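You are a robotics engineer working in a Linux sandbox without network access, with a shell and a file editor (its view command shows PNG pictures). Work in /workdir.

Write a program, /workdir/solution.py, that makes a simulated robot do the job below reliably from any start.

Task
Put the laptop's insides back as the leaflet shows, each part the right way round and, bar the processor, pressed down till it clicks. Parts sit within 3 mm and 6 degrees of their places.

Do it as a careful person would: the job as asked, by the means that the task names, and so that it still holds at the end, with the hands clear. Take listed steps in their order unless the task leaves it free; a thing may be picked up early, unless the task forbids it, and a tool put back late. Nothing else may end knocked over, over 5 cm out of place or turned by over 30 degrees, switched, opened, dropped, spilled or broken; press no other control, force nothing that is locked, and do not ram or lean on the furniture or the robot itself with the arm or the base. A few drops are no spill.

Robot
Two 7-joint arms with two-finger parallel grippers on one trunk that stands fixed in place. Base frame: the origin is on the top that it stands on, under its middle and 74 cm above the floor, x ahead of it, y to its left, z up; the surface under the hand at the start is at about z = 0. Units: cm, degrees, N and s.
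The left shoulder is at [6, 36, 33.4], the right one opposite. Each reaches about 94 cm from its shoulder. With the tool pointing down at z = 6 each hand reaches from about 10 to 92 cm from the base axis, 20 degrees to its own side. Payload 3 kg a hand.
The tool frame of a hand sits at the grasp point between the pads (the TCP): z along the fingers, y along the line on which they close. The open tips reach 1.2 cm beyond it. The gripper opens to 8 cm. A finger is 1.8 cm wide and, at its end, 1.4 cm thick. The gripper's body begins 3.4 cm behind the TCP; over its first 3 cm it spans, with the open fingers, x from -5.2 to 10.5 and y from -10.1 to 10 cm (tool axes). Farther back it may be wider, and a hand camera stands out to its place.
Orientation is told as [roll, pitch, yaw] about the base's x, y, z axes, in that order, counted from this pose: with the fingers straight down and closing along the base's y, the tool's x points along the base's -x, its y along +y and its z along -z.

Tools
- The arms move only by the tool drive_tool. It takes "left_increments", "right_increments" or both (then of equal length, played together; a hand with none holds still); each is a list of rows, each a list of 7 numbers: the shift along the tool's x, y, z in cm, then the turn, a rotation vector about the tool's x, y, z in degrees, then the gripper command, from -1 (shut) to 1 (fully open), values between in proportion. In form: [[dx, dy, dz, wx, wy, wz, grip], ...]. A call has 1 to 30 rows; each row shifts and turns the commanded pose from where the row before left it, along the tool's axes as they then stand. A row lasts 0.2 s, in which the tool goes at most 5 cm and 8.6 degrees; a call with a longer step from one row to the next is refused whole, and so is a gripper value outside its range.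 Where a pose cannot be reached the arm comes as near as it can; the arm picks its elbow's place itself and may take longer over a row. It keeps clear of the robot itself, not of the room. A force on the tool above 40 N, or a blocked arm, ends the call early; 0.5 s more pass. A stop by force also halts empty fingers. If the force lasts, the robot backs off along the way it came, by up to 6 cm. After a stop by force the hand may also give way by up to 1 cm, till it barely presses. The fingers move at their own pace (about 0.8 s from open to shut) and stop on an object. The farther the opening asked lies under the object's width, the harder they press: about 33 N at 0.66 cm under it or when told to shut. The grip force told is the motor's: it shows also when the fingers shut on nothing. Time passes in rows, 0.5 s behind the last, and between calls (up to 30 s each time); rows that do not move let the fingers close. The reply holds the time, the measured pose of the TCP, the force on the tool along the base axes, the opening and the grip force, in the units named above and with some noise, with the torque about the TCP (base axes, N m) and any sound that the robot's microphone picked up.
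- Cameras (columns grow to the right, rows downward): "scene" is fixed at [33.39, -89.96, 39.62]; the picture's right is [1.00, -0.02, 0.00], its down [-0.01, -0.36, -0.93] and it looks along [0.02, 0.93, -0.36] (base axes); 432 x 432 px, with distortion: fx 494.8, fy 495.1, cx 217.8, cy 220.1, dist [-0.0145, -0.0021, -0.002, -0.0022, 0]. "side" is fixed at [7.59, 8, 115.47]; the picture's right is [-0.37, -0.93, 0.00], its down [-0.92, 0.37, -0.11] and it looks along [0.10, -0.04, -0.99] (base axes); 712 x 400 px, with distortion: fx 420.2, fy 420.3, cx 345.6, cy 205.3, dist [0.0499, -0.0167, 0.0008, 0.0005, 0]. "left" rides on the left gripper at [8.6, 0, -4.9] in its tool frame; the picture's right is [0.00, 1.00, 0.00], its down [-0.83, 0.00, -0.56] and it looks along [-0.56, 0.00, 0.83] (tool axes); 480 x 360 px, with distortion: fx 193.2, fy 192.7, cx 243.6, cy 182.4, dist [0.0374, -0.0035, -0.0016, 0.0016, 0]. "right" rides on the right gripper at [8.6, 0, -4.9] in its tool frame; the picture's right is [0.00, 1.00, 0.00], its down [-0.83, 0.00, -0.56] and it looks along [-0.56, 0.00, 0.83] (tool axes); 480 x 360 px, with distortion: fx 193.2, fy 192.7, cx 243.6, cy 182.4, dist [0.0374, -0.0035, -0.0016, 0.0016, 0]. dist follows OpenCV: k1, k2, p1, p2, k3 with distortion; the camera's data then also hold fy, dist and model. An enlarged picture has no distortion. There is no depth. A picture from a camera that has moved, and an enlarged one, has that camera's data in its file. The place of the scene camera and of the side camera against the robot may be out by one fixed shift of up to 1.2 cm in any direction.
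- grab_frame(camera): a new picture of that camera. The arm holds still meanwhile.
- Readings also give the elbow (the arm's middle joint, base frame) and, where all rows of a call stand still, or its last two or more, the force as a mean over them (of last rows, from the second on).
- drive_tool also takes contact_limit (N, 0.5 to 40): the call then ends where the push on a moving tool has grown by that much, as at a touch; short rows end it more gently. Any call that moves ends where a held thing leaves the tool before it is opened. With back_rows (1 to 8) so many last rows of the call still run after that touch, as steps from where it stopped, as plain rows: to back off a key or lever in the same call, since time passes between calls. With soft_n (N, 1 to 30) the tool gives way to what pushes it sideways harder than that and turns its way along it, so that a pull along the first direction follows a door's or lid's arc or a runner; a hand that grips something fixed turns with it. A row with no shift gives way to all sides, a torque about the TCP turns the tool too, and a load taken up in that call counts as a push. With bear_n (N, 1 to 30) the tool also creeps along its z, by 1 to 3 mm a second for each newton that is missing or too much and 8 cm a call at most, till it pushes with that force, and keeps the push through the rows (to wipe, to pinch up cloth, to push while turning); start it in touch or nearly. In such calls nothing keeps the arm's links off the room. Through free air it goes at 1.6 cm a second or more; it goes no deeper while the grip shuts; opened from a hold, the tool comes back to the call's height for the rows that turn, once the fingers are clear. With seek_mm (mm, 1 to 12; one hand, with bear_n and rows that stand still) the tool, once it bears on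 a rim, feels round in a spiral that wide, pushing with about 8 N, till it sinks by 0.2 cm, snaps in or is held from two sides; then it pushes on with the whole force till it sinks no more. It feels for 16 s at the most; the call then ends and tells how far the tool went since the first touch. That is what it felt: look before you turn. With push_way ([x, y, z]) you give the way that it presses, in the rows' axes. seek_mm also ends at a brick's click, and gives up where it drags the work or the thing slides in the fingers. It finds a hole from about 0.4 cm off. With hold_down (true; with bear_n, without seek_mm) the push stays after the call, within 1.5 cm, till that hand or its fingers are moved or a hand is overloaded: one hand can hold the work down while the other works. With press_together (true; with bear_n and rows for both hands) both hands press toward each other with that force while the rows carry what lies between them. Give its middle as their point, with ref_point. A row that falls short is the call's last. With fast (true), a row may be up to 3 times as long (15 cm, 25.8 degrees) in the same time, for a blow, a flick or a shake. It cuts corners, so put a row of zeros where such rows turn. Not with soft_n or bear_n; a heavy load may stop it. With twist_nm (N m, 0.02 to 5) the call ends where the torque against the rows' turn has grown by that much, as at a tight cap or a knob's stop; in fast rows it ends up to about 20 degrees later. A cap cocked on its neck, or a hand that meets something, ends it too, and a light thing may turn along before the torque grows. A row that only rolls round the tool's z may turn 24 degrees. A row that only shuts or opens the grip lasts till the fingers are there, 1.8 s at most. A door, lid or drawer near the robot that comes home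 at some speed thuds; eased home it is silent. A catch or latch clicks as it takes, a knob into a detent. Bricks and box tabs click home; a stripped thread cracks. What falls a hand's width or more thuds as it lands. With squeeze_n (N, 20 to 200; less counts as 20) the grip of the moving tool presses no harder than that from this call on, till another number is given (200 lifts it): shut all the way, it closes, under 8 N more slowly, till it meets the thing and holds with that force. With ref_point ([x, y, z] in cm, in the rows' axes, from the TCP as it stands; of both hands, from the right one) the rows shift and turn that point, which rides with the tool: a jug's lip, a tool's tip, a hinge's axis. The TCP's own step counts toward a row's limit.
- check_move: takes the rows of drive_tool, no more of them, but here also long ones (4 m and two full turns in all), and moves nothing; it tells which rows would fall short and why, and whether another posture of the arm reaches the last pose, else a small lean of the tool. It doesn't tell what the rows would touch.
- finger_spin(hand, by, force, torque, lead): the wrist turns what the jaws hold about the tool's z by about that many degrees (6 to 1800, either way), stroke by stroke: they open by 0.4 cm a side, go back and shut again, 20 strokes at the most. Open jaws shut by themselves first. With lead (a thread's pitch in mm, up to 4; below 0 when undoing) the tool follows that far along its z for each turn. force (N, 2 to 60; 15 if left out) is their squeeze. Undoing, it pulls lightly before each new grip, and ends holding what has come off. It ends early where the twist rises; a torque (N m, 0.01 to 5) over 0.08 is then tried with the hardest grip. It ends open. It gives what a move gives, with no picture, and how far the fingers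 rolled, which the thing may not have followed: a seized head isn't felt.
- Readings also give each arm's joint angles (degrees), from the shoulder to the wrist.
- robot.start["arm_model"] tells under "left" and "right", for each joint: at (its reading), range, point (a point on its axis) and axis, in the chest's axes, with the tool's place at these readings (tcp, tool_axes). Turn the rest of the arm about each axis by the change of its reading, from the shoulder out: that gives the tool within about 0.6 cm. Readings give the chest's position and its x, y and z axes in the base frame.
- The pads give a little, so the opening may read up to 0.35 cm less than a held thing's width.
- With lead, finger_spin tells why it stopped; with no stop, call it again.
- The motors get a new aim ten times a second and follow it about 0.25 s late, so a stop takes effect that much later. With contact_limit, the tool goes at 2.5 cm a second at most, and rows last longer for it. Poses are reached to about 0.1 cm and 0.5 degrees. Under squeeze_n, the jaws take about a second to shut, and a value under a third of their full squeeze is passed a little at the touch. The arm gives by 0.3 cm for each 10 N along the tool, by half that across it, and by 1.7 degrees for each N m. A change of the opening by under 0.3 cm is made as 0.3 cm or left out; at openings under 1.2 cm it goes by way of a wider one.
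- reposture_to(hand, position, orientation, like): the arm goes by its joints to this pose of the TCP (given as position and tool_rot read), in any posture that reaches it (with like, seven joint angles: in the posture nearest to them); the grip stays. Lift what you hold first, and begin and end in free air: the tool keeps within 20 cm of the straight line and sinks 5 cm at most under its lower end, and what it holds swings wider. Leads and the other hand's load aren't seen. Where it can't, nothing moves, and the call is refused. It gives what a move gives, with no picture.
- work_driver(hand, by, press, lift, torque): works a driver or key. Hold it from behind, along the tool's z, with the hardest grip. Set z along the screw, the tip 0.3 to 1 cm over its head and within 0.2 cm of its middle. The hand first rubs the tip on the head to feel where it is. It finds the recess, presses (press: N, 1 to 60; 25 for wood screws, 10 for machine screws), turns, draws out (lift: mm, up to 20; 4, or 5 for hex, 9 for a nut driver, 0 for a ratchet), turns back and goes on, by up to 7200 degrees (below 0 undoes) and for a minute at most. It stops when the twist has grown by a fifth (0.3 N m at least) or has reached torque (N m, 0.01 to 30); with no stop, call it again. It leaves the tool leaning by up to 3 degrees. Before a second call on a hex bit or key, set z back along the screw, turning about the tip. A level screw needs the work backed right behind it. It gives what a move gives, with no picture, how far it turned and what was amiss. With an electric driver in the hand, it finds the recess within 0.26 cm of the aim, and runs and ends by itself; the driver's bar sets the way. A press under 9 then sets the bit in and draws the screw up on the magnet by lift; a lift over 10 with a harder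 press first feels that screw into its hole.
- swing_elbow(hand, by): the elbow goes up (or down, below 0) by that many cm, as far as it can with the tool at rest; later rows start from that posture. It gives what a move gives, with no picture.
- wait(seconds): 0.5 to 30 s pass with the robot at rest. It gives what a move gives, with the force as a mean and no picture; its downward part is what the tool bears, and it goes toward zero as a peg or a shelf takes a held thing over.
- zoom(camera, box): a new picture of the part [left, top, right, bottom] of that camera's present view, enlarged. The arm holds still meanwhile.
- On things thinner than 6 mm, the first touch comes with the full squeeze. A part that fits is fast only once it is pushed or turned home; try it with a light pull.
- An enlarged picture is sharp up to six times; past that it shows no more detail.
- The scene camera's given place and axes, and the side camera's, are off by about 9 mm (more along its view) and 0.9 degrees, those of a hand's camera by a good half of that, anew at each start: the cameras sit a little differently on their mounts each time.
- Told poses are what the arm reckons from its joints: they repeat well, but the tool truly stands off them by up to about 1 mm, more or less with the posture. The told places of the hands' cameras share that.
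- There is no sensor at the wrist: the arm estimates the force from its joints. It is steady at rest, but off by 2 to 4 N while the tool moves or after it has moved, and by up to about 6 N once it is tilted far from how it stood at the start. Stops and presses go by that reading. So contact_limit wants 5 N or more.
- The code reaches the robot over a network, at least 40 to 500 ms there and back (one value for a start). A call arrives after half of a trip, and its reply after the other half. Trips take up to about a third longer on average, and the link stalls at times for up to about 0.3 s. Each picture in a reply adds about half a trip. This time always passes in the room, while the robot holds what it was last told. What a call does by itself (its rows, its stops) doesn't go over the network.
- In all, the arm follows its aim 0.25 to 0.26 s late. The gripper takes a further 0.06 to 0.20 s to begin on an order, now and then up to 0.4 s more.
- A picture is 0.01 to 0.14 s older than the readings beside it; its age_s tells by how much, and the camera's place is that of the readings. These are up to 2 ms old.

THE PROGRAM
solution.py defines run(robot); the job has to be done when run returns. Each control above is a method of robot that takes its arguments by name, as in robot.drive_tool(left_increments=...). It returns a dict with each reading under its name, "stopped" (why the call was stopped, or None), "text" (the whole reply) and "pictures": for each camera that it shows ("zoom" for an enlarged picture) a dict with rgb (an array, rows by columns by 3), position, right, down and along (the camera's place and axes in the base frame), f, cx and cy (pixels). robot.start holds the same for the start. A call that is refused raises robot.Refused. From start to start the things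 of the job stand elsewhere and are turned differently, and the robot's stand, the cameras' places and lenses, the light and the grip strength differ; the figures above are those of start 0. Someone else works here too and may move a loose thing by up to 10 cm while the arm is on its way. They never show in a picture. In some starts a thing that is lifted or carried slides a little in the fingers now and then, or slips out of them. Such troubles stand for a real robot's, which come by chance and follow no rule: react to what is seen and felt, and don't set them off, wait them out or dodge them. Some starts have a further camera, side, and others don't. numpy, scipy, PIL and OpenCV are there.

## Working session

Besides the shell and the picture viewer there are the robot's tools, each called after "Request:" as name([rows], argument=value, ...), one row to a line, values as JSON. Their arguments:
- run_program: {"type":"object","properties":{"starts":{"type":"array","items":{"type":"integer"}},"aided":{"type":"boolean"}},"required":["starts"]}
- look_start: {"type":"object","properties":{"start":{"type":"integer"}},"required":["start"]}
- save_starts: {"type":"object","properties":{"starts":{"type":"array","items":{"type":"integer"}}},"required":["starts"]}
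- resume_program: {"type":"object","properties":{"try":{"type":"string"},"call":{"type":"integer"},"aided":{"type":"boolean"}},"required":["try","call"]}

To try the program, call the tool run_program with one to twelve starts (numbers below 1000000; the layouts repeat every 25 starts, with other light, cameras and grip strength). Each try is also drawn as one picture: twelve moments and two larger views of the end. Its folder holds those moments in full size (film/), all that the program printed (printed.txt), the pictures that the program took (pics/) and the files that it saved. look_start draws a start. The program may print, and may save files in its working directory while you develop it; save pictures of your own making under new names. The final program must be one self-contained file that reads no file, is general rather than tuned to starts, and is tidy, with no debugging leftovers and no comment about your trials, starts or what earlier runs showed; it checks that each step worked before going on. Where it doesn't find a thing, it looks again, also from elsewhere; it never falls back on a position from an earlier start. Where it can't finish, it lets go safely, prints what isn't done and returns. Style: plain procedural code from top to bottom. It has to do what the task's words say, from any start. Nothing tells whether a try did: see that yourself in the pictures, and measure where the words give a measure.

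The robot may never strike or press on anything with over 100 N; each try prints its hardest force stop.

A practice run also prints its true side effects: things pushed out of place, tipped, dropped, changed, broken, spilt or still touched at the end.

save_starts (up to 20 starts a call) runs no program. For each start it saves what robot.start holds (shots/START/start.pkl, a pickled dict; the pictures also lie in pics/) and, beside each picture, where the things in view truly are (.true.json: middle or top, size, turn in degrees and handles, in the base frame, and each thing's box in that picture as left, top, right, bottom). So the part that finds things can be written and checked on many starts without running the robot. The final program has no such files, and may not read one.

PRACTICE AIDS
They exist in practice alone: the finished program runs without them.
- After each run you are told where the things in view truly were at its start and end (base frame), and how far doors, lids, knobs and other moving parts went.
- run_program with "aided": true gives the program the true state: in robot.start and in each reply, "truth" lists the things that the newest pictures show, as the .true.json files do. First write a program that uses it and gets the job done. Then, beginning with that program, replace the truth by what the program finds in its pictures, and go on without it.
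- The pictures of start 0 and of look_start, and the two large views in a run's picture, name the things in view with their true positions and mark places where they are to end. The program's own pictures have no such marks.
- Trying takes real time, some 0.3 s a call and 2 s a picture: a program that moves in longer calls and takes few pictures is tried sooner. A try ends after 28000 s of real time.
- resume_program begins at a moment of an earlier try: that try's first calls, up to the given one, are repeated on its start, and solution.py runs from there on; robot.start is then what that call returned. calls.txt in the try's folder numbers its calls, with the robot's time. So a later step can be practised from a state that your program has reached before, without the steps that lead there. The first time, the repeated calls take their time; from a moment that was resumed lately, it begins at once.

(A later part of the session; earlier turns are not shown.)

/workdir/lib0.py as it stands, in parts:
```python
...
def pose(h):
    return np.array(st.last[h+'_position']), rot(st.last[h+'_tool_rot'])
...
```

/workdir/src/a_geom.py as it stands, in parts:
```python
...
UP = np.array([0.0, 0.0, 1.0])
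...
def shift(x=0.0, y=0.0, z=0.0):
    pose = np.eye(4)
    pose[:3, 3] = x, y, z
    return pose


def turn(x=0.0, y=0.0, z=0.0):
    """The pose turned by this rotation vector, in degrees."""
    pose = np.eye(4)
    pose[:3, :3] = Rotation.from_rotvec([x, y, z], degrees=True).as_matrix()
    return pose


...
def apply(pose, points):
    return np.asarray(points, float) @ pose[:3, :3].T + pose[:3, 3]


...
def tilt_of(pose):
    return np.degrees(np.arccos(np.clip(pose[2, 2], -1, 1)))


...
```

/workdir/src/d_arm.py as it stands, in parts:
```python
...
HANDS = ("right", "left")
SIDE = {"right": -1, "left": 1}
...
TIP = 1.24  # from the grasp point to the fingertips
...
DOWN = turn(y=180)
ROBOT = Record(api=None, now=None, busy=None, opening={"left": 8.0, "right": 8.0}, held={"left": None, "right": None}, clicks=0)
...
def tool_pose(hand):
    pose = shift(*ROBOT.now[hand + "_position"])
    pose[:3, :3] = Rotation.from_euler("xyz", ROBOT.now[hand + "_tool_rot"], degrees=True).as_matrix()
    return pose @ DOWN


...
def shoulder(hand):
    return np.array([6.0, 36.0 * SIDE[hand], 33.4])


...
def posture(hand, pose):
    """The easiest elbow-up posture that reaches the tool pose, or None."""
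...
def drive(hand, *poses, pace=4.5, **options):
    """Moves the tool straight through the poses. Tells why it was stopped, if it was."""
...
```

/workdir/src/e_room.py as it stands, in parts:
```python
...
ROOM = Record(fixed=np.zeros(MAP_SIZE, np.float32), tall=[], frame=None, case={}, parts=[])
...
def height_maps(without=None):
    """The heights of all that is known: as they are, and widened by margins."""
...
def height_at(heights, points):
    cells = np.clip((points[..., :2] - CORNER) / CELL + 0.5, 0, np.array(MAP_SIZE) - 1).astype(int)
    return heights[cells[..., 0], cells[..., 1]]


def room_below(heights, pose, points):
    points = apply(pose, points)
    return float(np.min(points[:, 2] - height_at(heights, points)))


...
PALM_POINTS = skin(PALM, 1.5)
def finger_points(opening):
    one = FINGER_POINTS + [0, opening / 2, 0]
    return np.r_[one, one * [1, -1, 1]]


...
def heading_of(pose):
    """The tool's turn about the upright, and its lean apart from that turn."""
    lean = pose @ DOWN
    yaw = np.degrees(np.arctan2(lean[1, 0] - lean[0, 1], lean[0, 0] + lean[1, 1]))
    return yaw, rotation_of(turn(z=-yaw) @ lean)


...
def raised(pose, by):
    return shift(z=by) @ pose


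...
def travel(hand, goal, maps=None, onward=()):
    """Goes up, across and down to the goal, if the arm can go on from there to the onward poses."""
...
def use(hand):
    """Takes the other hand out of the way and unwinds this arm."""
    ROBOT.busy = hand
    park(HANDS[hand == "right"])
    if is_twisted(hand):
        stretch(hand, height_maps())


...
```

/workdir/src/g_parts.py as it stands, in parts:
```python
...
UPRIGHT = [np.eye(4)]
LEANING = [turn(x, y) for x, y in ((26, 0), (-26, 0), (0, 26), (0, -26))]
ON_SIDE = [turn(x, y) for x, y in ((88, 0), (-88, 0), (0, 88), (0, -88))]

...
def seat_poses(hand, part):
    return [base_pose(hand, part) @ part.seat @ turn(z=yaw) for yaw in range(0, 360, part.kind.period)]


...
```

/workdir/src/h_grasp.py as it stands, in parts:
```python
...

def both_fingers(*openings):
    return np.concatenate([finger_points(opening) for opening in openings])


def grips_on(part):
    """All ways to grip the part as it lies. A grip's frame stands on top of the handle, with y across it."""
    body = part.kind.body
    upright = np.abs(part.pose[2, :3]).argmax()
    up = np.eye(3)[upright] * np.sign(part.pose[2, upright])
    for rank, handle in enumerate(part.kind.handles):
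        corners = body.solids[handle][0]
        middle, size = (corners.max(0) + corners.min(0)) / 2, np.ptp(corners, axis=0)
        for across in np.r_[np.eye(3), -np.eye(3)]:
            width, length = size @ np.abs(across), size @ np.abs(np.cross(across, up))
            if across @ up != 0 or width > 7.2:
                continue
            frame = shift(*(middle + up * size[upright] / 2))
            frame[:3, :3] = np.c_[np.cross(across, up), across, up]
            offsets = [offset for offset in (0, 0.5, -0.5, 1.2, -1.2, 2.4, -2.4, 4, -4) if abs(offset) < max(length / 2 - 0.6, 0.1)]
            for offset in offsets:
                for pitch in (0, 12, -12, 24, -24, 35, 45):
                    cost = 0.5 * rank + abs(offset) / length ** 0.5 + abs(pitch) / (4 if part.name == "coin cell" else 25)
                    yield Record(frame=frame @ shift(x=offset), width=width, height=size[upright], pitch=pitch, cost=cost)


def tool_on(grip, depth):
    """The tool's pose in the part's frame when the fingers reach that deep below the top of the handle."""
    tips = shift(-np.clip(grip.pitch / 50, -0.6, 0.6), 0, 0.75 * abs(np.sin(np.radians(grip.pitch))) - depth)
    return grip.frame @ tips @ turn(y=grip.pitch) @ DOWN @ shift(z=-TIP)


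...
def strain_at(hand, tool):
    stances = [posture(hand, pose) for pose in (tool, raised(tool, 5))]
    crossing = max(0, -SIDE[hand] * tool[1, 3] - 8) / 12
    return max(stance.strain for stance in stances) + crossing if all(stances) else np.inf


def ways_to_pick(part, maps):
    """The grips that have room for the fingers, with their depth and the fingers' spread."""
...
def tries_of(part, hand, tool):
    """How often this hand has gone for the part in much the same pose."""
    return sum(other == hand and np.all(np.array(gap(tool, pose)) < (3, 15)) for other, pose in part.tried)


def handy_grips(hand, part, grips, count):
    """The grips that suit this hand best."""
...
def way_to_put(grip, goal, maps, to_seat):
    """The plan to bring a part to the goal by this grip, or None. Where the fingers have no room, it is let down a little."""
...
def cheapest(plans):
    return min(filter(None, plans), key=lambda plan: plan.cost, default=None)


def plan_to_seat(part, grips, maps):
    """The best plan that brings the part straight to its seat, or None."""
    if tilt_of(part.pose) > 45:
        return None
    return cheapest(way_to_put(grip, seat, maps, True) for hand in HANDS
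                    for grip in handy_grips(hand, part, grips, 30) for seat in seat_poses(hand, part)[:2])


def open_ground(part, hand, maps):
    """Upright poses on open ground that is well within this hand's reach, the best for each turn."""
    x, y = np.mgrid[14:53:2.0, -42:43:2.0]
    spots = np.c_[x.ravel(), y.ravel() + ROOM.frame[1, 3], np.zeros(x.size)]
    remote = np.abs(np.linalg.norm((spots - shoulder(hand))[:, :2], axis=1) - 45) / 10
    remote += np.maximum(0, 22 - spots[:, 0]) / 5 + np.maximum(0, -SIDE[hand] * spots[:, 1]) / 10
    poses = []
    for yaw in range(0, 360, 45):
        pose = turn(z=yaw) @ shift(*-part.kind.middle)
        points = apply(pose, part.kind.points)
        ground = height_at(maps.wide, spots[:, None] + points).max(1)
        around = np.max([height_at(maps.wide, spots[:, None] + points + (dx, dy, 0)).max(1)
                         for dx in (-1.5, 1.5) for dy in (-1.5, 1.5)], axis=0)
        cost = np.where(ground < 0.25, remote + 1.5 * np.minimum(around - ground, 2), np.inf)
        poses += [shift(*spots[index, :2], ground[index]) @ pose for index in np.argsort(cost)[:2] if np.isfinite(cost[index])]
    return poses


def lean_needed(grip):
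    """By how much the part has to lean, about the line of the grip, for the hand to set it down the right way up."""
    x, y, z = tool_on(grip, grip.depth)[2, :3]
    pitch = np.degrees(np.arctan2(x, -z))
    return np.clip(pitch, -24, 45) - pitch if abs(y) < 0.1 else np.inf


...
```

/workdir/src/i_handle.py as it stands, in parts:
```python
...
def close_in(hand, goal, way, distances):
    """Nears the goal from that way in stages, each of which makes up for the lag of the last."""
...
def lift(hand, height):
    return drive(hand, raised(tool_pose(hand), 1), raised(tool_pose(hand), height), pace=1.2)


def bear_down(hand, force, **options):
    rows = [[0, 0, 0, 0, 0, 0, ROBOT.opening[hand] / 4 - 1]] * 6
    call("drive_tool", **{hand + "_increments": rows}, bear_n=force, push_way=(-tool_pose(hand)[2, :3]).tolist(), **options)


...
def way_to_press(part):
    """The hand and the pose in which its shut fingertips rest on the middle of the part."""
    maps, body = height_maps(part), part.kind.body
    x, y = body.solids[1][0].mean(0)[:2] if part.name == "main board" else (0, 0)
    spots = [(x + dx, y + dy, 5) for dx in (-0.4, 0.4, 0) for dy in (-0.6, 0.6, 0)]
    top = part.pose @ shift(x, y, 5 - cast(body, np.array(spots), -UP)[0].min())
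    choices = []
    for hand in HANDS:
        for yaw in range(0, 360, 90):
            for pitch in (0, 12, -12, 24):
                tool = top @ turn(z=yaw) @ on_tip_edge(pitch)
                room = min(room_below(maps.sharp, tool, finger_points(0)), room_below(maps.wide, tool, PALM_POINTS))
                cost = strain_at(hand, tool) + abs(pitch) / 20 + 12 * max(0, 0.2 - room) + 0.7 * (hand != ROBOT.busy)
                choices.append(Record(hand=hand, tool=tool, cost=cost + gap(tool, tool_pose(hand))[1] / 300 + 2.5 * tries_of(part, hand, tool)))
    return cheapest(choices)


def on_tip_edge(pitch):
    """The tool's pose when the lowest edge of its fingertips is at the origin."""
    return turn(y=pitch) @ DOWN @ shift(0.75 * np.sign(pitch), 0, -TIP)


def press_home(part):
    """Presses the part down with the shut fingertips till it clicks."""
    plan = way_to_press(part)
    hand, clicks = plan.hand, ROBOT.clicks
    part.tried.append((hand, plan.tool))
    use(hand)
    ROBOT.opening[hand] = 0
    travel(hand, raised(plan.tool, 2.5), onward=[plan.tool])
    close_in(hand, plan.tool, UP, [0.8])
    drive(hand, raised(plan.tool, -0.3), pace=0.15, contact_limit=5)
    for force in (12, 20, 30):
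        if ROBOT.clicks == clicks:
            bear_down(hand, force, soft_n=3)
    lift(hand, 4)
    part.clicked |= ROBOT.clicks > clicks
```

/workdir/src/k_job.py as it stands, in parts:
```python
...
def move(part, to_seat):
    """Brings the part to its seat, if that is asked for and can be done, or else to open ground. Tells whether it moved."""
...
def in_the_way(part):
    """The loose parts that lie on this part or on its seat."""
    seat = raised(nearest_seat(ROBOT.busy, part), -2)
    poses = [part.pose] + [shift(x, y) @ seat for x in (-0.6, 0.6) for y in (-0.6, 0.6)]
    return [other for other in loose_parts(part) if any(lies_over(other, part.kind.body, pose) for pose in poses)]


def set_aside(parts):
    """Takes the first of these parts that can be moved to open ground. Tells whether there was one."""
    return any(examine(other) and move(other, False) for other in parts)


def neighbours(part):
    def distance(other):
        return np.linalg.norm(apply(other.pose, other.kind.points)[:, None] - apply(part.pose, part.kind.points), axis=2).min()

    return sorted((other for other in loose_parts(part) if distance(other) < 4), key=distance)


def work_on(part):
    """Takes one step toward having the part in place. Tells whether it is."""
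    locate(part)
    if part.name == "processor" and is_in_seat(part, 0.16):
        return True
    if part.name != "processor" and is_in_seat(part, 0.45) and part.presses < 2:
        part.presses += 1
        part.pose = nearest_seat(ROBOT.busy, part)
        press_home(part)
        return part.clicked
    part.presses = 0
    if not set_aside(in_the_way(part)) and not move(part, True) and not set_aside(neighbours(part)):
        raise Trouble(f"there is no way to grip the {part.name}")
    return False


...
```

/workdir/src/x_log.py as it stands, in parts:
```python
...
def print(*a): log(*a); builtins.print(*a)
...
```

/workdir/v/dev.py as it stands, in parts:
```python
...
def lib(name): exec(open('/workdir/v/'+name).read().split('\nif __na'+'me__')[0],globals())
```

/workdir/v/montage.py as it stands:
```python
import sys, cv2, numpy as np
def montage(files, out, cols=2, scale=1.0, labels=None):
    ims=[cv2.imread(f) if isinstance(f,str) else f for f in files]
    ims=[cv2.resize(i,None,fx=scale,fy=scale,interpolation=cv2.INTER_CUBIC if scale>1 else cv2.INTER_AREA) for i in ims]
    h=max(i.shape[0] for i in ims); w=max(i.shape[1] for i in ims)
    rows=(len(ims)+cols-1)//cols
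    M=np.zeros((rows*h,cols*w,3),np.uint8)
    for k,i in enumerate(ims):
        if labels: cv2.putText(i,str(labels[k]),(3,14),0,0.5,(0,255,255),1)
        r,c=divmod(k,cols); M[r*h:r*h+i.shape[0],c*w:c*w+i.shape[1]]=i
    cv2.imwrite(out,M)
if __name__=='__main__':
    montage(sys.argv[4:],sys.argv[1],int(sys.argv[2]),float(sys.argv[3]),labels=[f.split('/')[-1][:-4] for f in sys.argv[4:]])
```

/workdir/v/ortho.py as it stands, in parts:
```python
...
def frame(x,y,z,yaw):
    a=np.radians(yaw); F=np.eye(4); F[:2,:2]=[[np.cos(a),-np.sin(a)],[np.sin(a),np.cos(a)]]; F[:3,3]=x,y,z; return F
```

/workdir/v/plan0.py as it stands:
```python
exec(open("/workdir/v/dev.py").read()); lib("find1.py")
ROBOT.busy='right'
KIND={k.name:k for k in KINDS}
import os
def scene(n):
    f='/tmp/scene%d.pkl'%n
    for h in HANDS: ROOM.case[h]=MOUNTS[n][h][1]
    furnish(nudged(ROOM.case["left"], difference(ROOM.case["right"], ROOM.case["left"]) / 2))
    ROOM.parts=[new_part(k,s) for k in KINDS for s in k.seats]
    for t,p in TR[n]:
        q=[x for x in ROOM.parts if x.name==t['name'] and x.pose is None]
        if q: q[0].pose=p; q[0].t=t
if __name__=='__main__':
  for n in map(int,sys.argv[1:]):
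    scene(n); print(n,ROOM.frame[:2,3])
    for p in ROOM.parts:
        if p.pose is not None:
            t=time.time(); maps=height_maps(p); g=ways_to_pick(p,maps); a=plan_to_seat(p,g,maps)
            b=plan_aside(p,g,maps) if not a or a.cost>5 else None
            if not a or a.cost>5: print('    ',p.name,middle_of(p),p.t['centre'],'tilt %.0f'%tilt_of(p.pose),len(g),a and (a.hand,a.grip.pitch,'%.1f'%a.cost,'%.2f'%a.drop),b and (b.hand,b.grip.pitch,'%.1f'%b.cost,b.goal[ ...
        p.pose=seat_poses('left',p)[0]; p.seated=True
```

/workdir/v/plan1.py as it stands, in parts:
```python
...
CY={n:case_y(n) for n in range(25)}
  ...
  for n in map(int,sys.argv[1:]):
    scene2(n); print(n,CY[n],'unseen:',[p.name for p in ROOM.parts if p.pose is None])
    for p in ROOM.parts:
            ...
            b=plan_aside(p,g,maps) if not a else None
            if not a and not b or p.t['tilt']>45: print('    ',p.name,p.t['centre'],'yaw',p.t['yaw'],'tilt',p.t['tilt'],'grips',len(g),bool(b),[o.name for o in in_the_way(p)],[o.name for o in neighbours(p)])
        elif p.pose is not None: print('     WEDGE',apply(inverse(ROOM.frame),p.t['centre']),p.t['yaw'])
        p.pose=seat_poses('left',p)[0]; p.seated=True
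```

```bash
cd /workdir; cat > /tmp/t6.py <<'E'
exec(open("/workdir/v/dev.py").read()); lib("plan0.py")
for n,name in ((5,'heat sink'),(22,'lid hinge'),(1,'power jack')):
    scene(n); p=max([p for p in ROOM.parts if p.name==name and p.pose is not None],key=lambda p:tilt_of(p.pose))
    maps=height_maps(p); print(n,name,p.pose)
    for g in ways_to_pick(p,maps):
        if abs(lean_needed(g))>100: continue
        print('  ',g.frame[:3,3],g.frame[:3,1],'w %.1f'%g.width,g.pitch,'d %.2f'%g.depth,'lean %.0f'%lean_needed(g),[round(strain_at(h,p.pose@tool_on(g,g.depth)),1) for h in HANDS])
E
export OMP_NUM_THREADS=1 OPENBLAS_NUM_THREADS=1; python3 /tmp/t6.py
```

```text
5 heat sink [[ 0.29 -0.02 -0.96 21.22]
 [-0.95  0.05 -0.29  1.26]
 [ 0.06  1.   -0.    1.7 ]
 [ 0.    0.    0.    1.  ]]
   [-8.88  0.5  -0.42] [1. 0. 0.] w 4.6 12 d 0.48 lean 54 [np.float64(0.2), np.float64(1.4)]
   [-8.88  0.5  -0.42] [-1.  0.  0.] w 4.6 45 d 0.45 lean -90 [np.float64(0.3), np.float64(0.3)]
22 lid hinge [[ -0.35   0.31  -0.88  29.16]
 [  0.94   0.1   -0.34 -40.6 ]
 [ -0.02  -0.95  -0.32   1.02]
 [  0.     0.     0.     1.  ]]
   [ 0.   -0.7   0.23] [1. 0. 0.] w 3.2 0 d 0.53 lean -45 [inf, inf]
   [ 0.   -0.7   0.23] [1. 0. 0.] w 3.2 12 d 0.65 lean -57 [inf, inf]
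   [ 0.   -0.7   0.23] [1. 0. 0.] w 3.2 24 d 0.64 lean -69 [inf, inf]
   [ 0.   -0.7   0.23] [1. 0. 0.] w 3.2 35 d 0.58 lean -80 [inf, inf]
   [ 0.   -0.7   0.23] [1. 0. 0.] w 3.2 45 d 0.55 lean -90 [np.float64(1.3), inf]
   [ 0.   -0.7   0.23] [-1.  0.  0.] w 3.2 0 d 0.51 lean 66 [inf, inf]
   [ 0.   -0.7   0.23] [-1.  0.  0.] w 3.2 -12 d 0.64 lean 78 [inf, inf]
   [ 0.   -0.7   0.23] [-1.  0.  0.] w 3.2 -24 d 0.66 lean 90 [inf, inf]
1 power jack [[ 0.04 -1.    0.07 46.67]
 [ 0.19  0.08  0.98 16.87]
 [-0.98 -0.03  0.2   0.71]
 [ 0.    0.    0.    1.  ]]
   [-0.8  0.   0.6] [0. 1. 0.] w 1.4 0 d 0.46 lean 66 [np.float64(0.8), np.float64(0.8)]
   [-0.8  0.   0.6] [0. 1. 0.] w 1.4 12 d 0.39 lean 54 [np.float64(0.8), np.float64(0.2)]
   [-0.8  0.   0.6] [ 0. -1.  0.] w 1.4 0 d 0.46 lean -45 [np.float64(1.8), np.float64(0.1)]
   [-0.8  0.   0.6] [ 0. -1.  0.] w 1.4 -12 d 0.57 lean -33 [np.float64(1.7), np.float64(0.0)]
```

```bash
cd /workdir; python3 - <<'E'
def sub(f,a,b,n=1):
    s=open(f).read(); assert a in s,(f,a); open(f,'w').write(s.replace(a,b) if n==0 else s.replace(a,b,n))
sub('src/h_grasp.py','''            offsets = [offset for offset in (0, 0.5, -0.5, 1.2, -1.2, 2.4, -2.4, 4, -4) if abs(offset) < max(length / 2 - 0.6, 0.1)]
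            for offset in offsets:
                for pitch in (0, 12, -12, 24, -24, 35, 45):
                    cost = 0.5 * rank + abs(offset) / length ** 0.5 + abs(pitch) / (4 if part.name == "coin cell" else 25)
                    yield Record(frame=frame @ shift(x=offset), width=width, height=size[upright], pitch=pitch, cost=cost)''','''            if part.name == "coin cell":
                frames, stiff = [(turn(z=yaw) @ frame, 0) for yaw in (0, 30, 60)], 4
            else:
                frames, stiff = [(frame @ shift(x=offset), abs(offset) / length ** 0.5) for offset in OFFSETS if abs(offset) < length / 2 - 0.15], 25
            for frame, cost in frames:
                for pitch in PITCHES:
                    yield Record(frame=frame, width=width, height=size[upright], pitch=pitch, cost=0.5 * rank + cost + abs(pitch) / stiff)''')
sub('src/h_grasp.py','''def both_fingers(''','''OFFSETS = (0, 0.5, -0.5, 1.2, -1.2, 2.4, -2.4, 4, -4)
PITCHES = (0, 12, -12, 24, -24, 35, 45)


def both_fingers(''')
sub('src/h_grasp.py','seat_poses(hand, part)[:2])','seat_poses(hand, part))')
s=open('src/h_grasp.py').read()
a=s.index('def open_ground(')
s=s[:a]+'''def open_ground(part, rest, hand, maps):
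    """Poses on open ground that is well within this hand's reach, the best for each turn."""
    x, y = np.mgrid[14:53:2.0, -40:41:2.0]
    spots = np.c_[x.ravel(), y.ravel() + ROOM.frame[1, 3], np.zeros(x.size)]
    remote = np.abs(np.linalg.norm((spots - shoulder(hand))[:, :2], axis=1) - 45) / 10
    remote += np.maximum(0, 22 - spots[:, 0]) / 5 + np.maximum(0, spots[:, 0] - 46) / 5 + np.maximum(0, -SIDE[hand] * spots[:, 1]) / 10
    poses = []
    for yaw in range(0, 360, 45):
        pose = turn(z=yaw) @ rest @ shift(*-part.kind.middle)
        points = apply(pose, part.kind.points)
        ground = height_at(maps.wide, spots[:, None] + points).max(1)
        around = np.max([height_at(maps.wide, spots[:, None] + points + (dx, dy, 0)).max(1)
                         for dx in (-1.5, 1.5) for dy in (-1.5, 1.5)], axis=0)
        cost = np.where(ground < 0.25, remote + 1.5 * np.minimum(around - ground, 2), np.inf)
        poses += [shift(*spots[index, :2], ground[index]) @ pose for index in np.argsort(cost)[:2] if np.isfinite(cost[index])]
    return poses


def lean_needed(grip, rest):
    """By how much the part has to lean, about the line of the grip, for the hand to set it down in the rest pose."""
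    x, y, z = (rest @ tool_on(grip, grip.depth))[2, :3]
    pitch = np.degrees(np.arctan2(x, -z))
    return np.clip(pitch, -24, 45) - pitch if abs(y) < 0.1 else np.inf


def plan_aside(part, grips, maps):
    """The best plan that sets the part down on open ground, if it can be the right way up, or None."""
    for rest in [np.eye(4), max(UPRIGHT + ON_SIDE, key=lambda rest: rest[2, :3] @ part.pose[2, :3])]:
        plans = []
        for hand in HANDS:
            spots = open_ground(part, rest, hand, maps)
            for grip in handy_grips(hand, part, [grip for grip in grips if abs(lean_needed(grip, rest)) < 43], 8):
                lean = lean_needed(grip, rest)
                grip.cost += abs(lean) / 15
                for spot in spots:
                    goal = spot @ shift(*part.kind.middle) @ turn(*lean * tool_on(grip, 0)[:3, 1]) @ shift(*-part.kind.middle)
                    goal = raised(goal, apply(spot, part.kind.middle)[2] - apply(goal, part.kind.body.corners)[:, 2].min())
                    plans.append(way_to_put(grip, goal, maps, False))
        if any(plans) or tilt_of(part.pose) < 45:
            break
    return cheapest(plans)


def on_tip_edge(pitch):
    """The tool's pose when the lowest edge of its fingertips is at the origin."""
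    return turn(y=pitch) @ DOWN @ shift(0.75 * np.sign(pitch), 0, -TIP)


def room_for_tips(tool, maps):
    return min(room_below(maps.sharp, tool, finger_points(0)), room_below(maps.wide, tool, PALM_POINTS))


def ways_to_touch(part, maps):
    """Poses in which the shut fingertips rest on top of the part, the handiest first."""
    corners = apply(part.pose, part.kind.body.solids[part.kind.handles[0]][0])
    middle = np.r_[corners.mean(0)[:2], corners[:, 2].max()]
    spots = [middle] + [middle + 0.55 * (corner - middle) * [1, 1, 0] for corner in corners[::2] if part.kind.size > 5]
    choices = []
    for spot in spots:
        for yaw in range(0, 360, 20):
            for pitch in (8, 20, -20, 33, 45):
                tool = shift(*spot) @ turn(z=yaw) @ on_tip_edge(pitch)
                cost = abs(pitch) / 40 + np.linalg.norm(spot - middle) / 3
                if room_for_tips(tool, maps) > 0.1:
                    choices += [Record(hand=hand, tool=tool, cost=cost + strain_at(hand, tool) + 2.5 * tries_of(part, hand, tool))
                                for hand in HANDS]
    return sorted((choice for choice in choices if choice.cost < 9), key=lambda choice: choice.cost)


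def plan_to_slide(part, maps):
    """The best plan that slides the part under the fingertips to where it can be gripped, or None."""
    touches = ways_to_touch(part, maps)[:12]
    least = min(0, room_below(maps.plain, part.pose, part.kind.points)) - 0.08
    for distance in (5, 9, 14):
        plans = []
        for angle in range(0, 360, 30):
            path = [shift(*apply(turn(z=angle), [length, 0, 0])) for length in range(1, distance + 1)]
            if any(room_below(maps.plain, step @ part.pose, part.kind.points) < least for step in path):
                continue
            touch = next((touch for touch in touches if all(
                room_for_tips(step @ touch.tool, maps) > 0.1 and posture(touch.hand, step @ touch.tool) for step in path[::-2])), None)
            moved = Record(**{**vars(part), "pose": path[-2] @ part.pose})
            then = touch and plan_aside(moved, ways_to_pick(moved, maps), maps)
            if then:
                plans.append(Record(hand=touch.hand, tool=touch.tool, step=path[-1], cost=touch.cost + then.cost))
        if plans:
            return cheapest(plans)
    return None
'''
open('src/h_grasp.py','w').write(s)
sub('src/i_handle.py','''def on_tip_edge(pitch):
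    """The tool's pose when the lowest edge of its fingertips is at the origin."""
    return turn(y=pitch) @ DOWN @ shift(0.75 * np.sign(pitch), 0, -TIP)


def press_home(part):
    """Presses the part down with the shut fingertips till it clicks."""
    plan = way_to_press(part)
    hand, clicks = plan.hand, ROBOT.clicks
    part.tried.append((hand, plan.tool))
    use(hand)
    ROBOT.opening[hand] = 0
    travel(hand, raised(plan.tool, 2.5), onward=[plan.tool])
    close_in(hand, plan.tool, UP, [0.8])
    drive(hand, raised(plan.tool, -0.3), pace=0.15, contact_limit=5)
    for force in (12, 20, 30):
        if ROBOT.clicks == clicks:
            bear_down(hand, force, soft_n=3)
    lift(hand, 4)
    part.clicked |= ROBOT.clicks > clicks
''','''def touch(hand, tool, onward=()):
    """Sets the shut fingertips down at the tool pose."""
    use(hand)
    ROBOT.opening[hand] = 0
    travel(hand, raised(tool, 2.5), onward=[tool, *onward])
    close_in(hand, tool, UP, [0.8])
    drive(hand, raised(tool, -0.4), pace=0.15, contact_limit=5)


def press_home(part):
    """Presses the part down till it clicks."""
    plan, clicks = way_to_press(part), ROBOT.clicks
    part.tried.append((plan.hand, plan.tool))
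    touch(plan.hand, plan.tool)
    for force in (12, 20, 30):
        if ROBOT.clicks == clicks:
            bear_down(plan.hand, force, soft_n=3)
    lift(plan.hand, 4)
    part.clicked |= ROBOT.clicks > clicks


def slide(part):
    """Slides the part under the fingertips to where it can be gripped. Tells whether there was a way."""
    plan = plan_to_slide(part, height_maps(part))
    if plan:
        part.tried.append((plan.hand, plan.tool))
        touch(plan.hand, plan.tool, [plan.step @ plan.tool])
        tool = tool_pose(plan.hand)
        drive(plan.hand, plan.step @ tool, pace=0.4, bear_n=6, push_way=(-tool[2, :3]).tolist())
        lift(plan.hand, 4)
        part.pose = plan.step @ part.pose
    return plan is not None
''')
sub('src/i_handle.py','''                room = min(room_below(maps.sharp, tool, finger_points(0)), room_below(maps.wide, tool, PALM_POINTS))
                cost = strain_at(hand, tool) + abs(pitch) / 20 + 12 * max(0, 0.2 - room) + 0.7 * (hand != ROBOT.busy)''','''                cost = strain_at(hand, tool) + abs(pitch) / 20 + 12 * max(0, 0.2 - room_for_tips(tool, maps)) + 0.7 * (hand != ROBOT.busy)''')
sub('src/k_job.py','''    if not set_aside(in_the_way(part)) and not move(part, True) and not set_aside(neighbours(part)):''','''    if not (set_aside(in_the_way(part)) or move(part, True) or set_aside(neighbours(part)) or slide(part)):''')
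sub('src/g_parts.py','ON_SIDE = [turn(x, y) for x, y in ((88, 0), (-88, 0), (0, 88), (0, -88))]','ON_SIDE = [turn(x, y) for x, y in ((90, 0), (-90, 0), (0, 90), (0, -90))]')
sub('v/plan1.py',"""            if not a and not b or p.t['tilt']>45: print('    ',p.name,p.t['centre'],'yaw',p.t['yaw'],'tilt',p.t['tilt'],'grips',len(g),bool(b),""","""            t0=time.time(); c=plan_to_slide(p,maps) if not a and not b else None
            if not a and not b or p.t['tilt']>45: print('    ',p.name,p.t['centre'],'yaw',p.t['yaw'],'tilt',p.t['tilt'],'grips',len(g),b and (b.hand,b.grip.pitch,round(tilt_of(b.goal)),'%.1f'%b.cost),c and ('SLIDE',c.hand,c.step[:2,3],heading_of(c.tool),'%.1f'%c.cost),'%.1fs'%(time.time()-t0),""")
sub('v/plan1.py',"        elif p.pose is not None: print('     WEDGE'","        elif 0: print('     WEDGE'")
sub('v/plan1.py',"print(n,CY[n],'unseen:',[p.name for p in ROOM.parts if p.pose is None])","print(n,end=' ')")
E
export OMP_NUM_THREADS=1 OPENBLAS_NUM_THREADS=1; (python3 v/plan1.py $(seq 0 12) > /tmp/o1 2>&1 &  python3 v/plan1.py $(seq 13 24) > /tmp/o2 2>&1; wait); cat /tmp/o1 /tmp/o2 | sed 's/np.float64//g'
```

```text
0 1      power jack [46.7, 17.4, 0.9] yaw 85.0 tilt 73 grips 4 ('left', -12, 33, '3.2') None 0.0s [] []
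2 3 4 5      heat sink [20.0, 5.2, 1.4] yaw -73.0 tilt 90 grips 30 ('right', 0, 90, '1.1') None 0.0s [] []
     lid hinge [7.7, -23.7, 0.6] yaw 24.0 tilt 0 grips 1 None ('SLIDE', 'left', array([4.33, 2.5 ]), ((-80.00000000000003), array([  0., -20.,  -0.])), '4.7') 2.9s [] []
6 7      hard drive [9.6, 21.2, 0.4] yaw 20.0 tilt 0 grips 0 None ('SLIDE', 'right', array([ 4.5 , -7.79]), ((-19.999999999999996), array([-0., 45.,  0.])), '3.2') 4.8s [] []
8      hard drive [20.3, 29.0, 0.9] yaw 62.0 tilt 6 grips 0 None ('SLIDE', 'left', array([4.33, 2.5 ]), ((-19.999999999999996), array([-0., 45.,  0.])), '7.3') 4.9s [] []
9 10      power jack [31.3, 22.4, 0.9] yaw 82.0 tilt 75 grips 4 ('right', 45, 21, '7.9') None 0.0s [] []
11 12 13      coin cell [26.3, -57.2, 0.4] yaw -101.0 tilt 0 grips 0 None None 0.0s [] ['memory stick']
14      hard drive [10.2, 2.9, 0.4] yaw 108.0 tilt 0 grips 0 None ('SLIDE', 'left', array([ 7.79, -4.5 ]), ((160.0), array([ -0., -20.,   0.])), '3.7') 8.3s [] []
15 16 17 18      lid hinge [64.5, -28.4, 0.6] yaw 18.0 tilt 0 grips 0 None None 0.0s [] []
19 20 21      processor [5.8, -16.3, 0.2] yaw 94.0 tilt 0 grips 1 None None 0.0s [] []
22      lid hinge [28.6, -40.8, 0.8] yaw 111.0 tilt 107 grips 8 ('right', 45, 90, '3.6') None 0.0s [] []
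23      power jack [51.8, -11.7, 0.6] yaw 42.0 tilt 0 grips 0 None None 0.7s [] []
24      lid hinge [8.9, -46.9, 0.6] yaw 102.0 tilt 0 grips 4 None None 0.0s [] []
     power jack [58.1, 11.3, 0.6] yaw -49.0 tilt 0 grips 0 None None 0.0s [] []
```

```bash
cd /workdir && ls && wc -l src/*.py
```

```text
ex1.py
kin.py
lib0.py
log.txt
old
pics
runs
shots
solution.py
src
start0
v
  142 src/a_geom.py
   79 src/b_models.py
  238 src/c_fit.py
  141 src/d_arm.py
  237 src/e_room.py
  130 src/f_find.py
   64 src/g_parts.py
  217 src/h_grasp.py
  177 src/i_handle.py
  117 src/j_survey.py
  124 src/k_job.py
   59 src/x_aided.py
   11 src/x_base.py
   25 src/x_close.py
   62 src/x_collect.py
   74 src/x_log.py
   21 src/x_test.py
 1918 total
```

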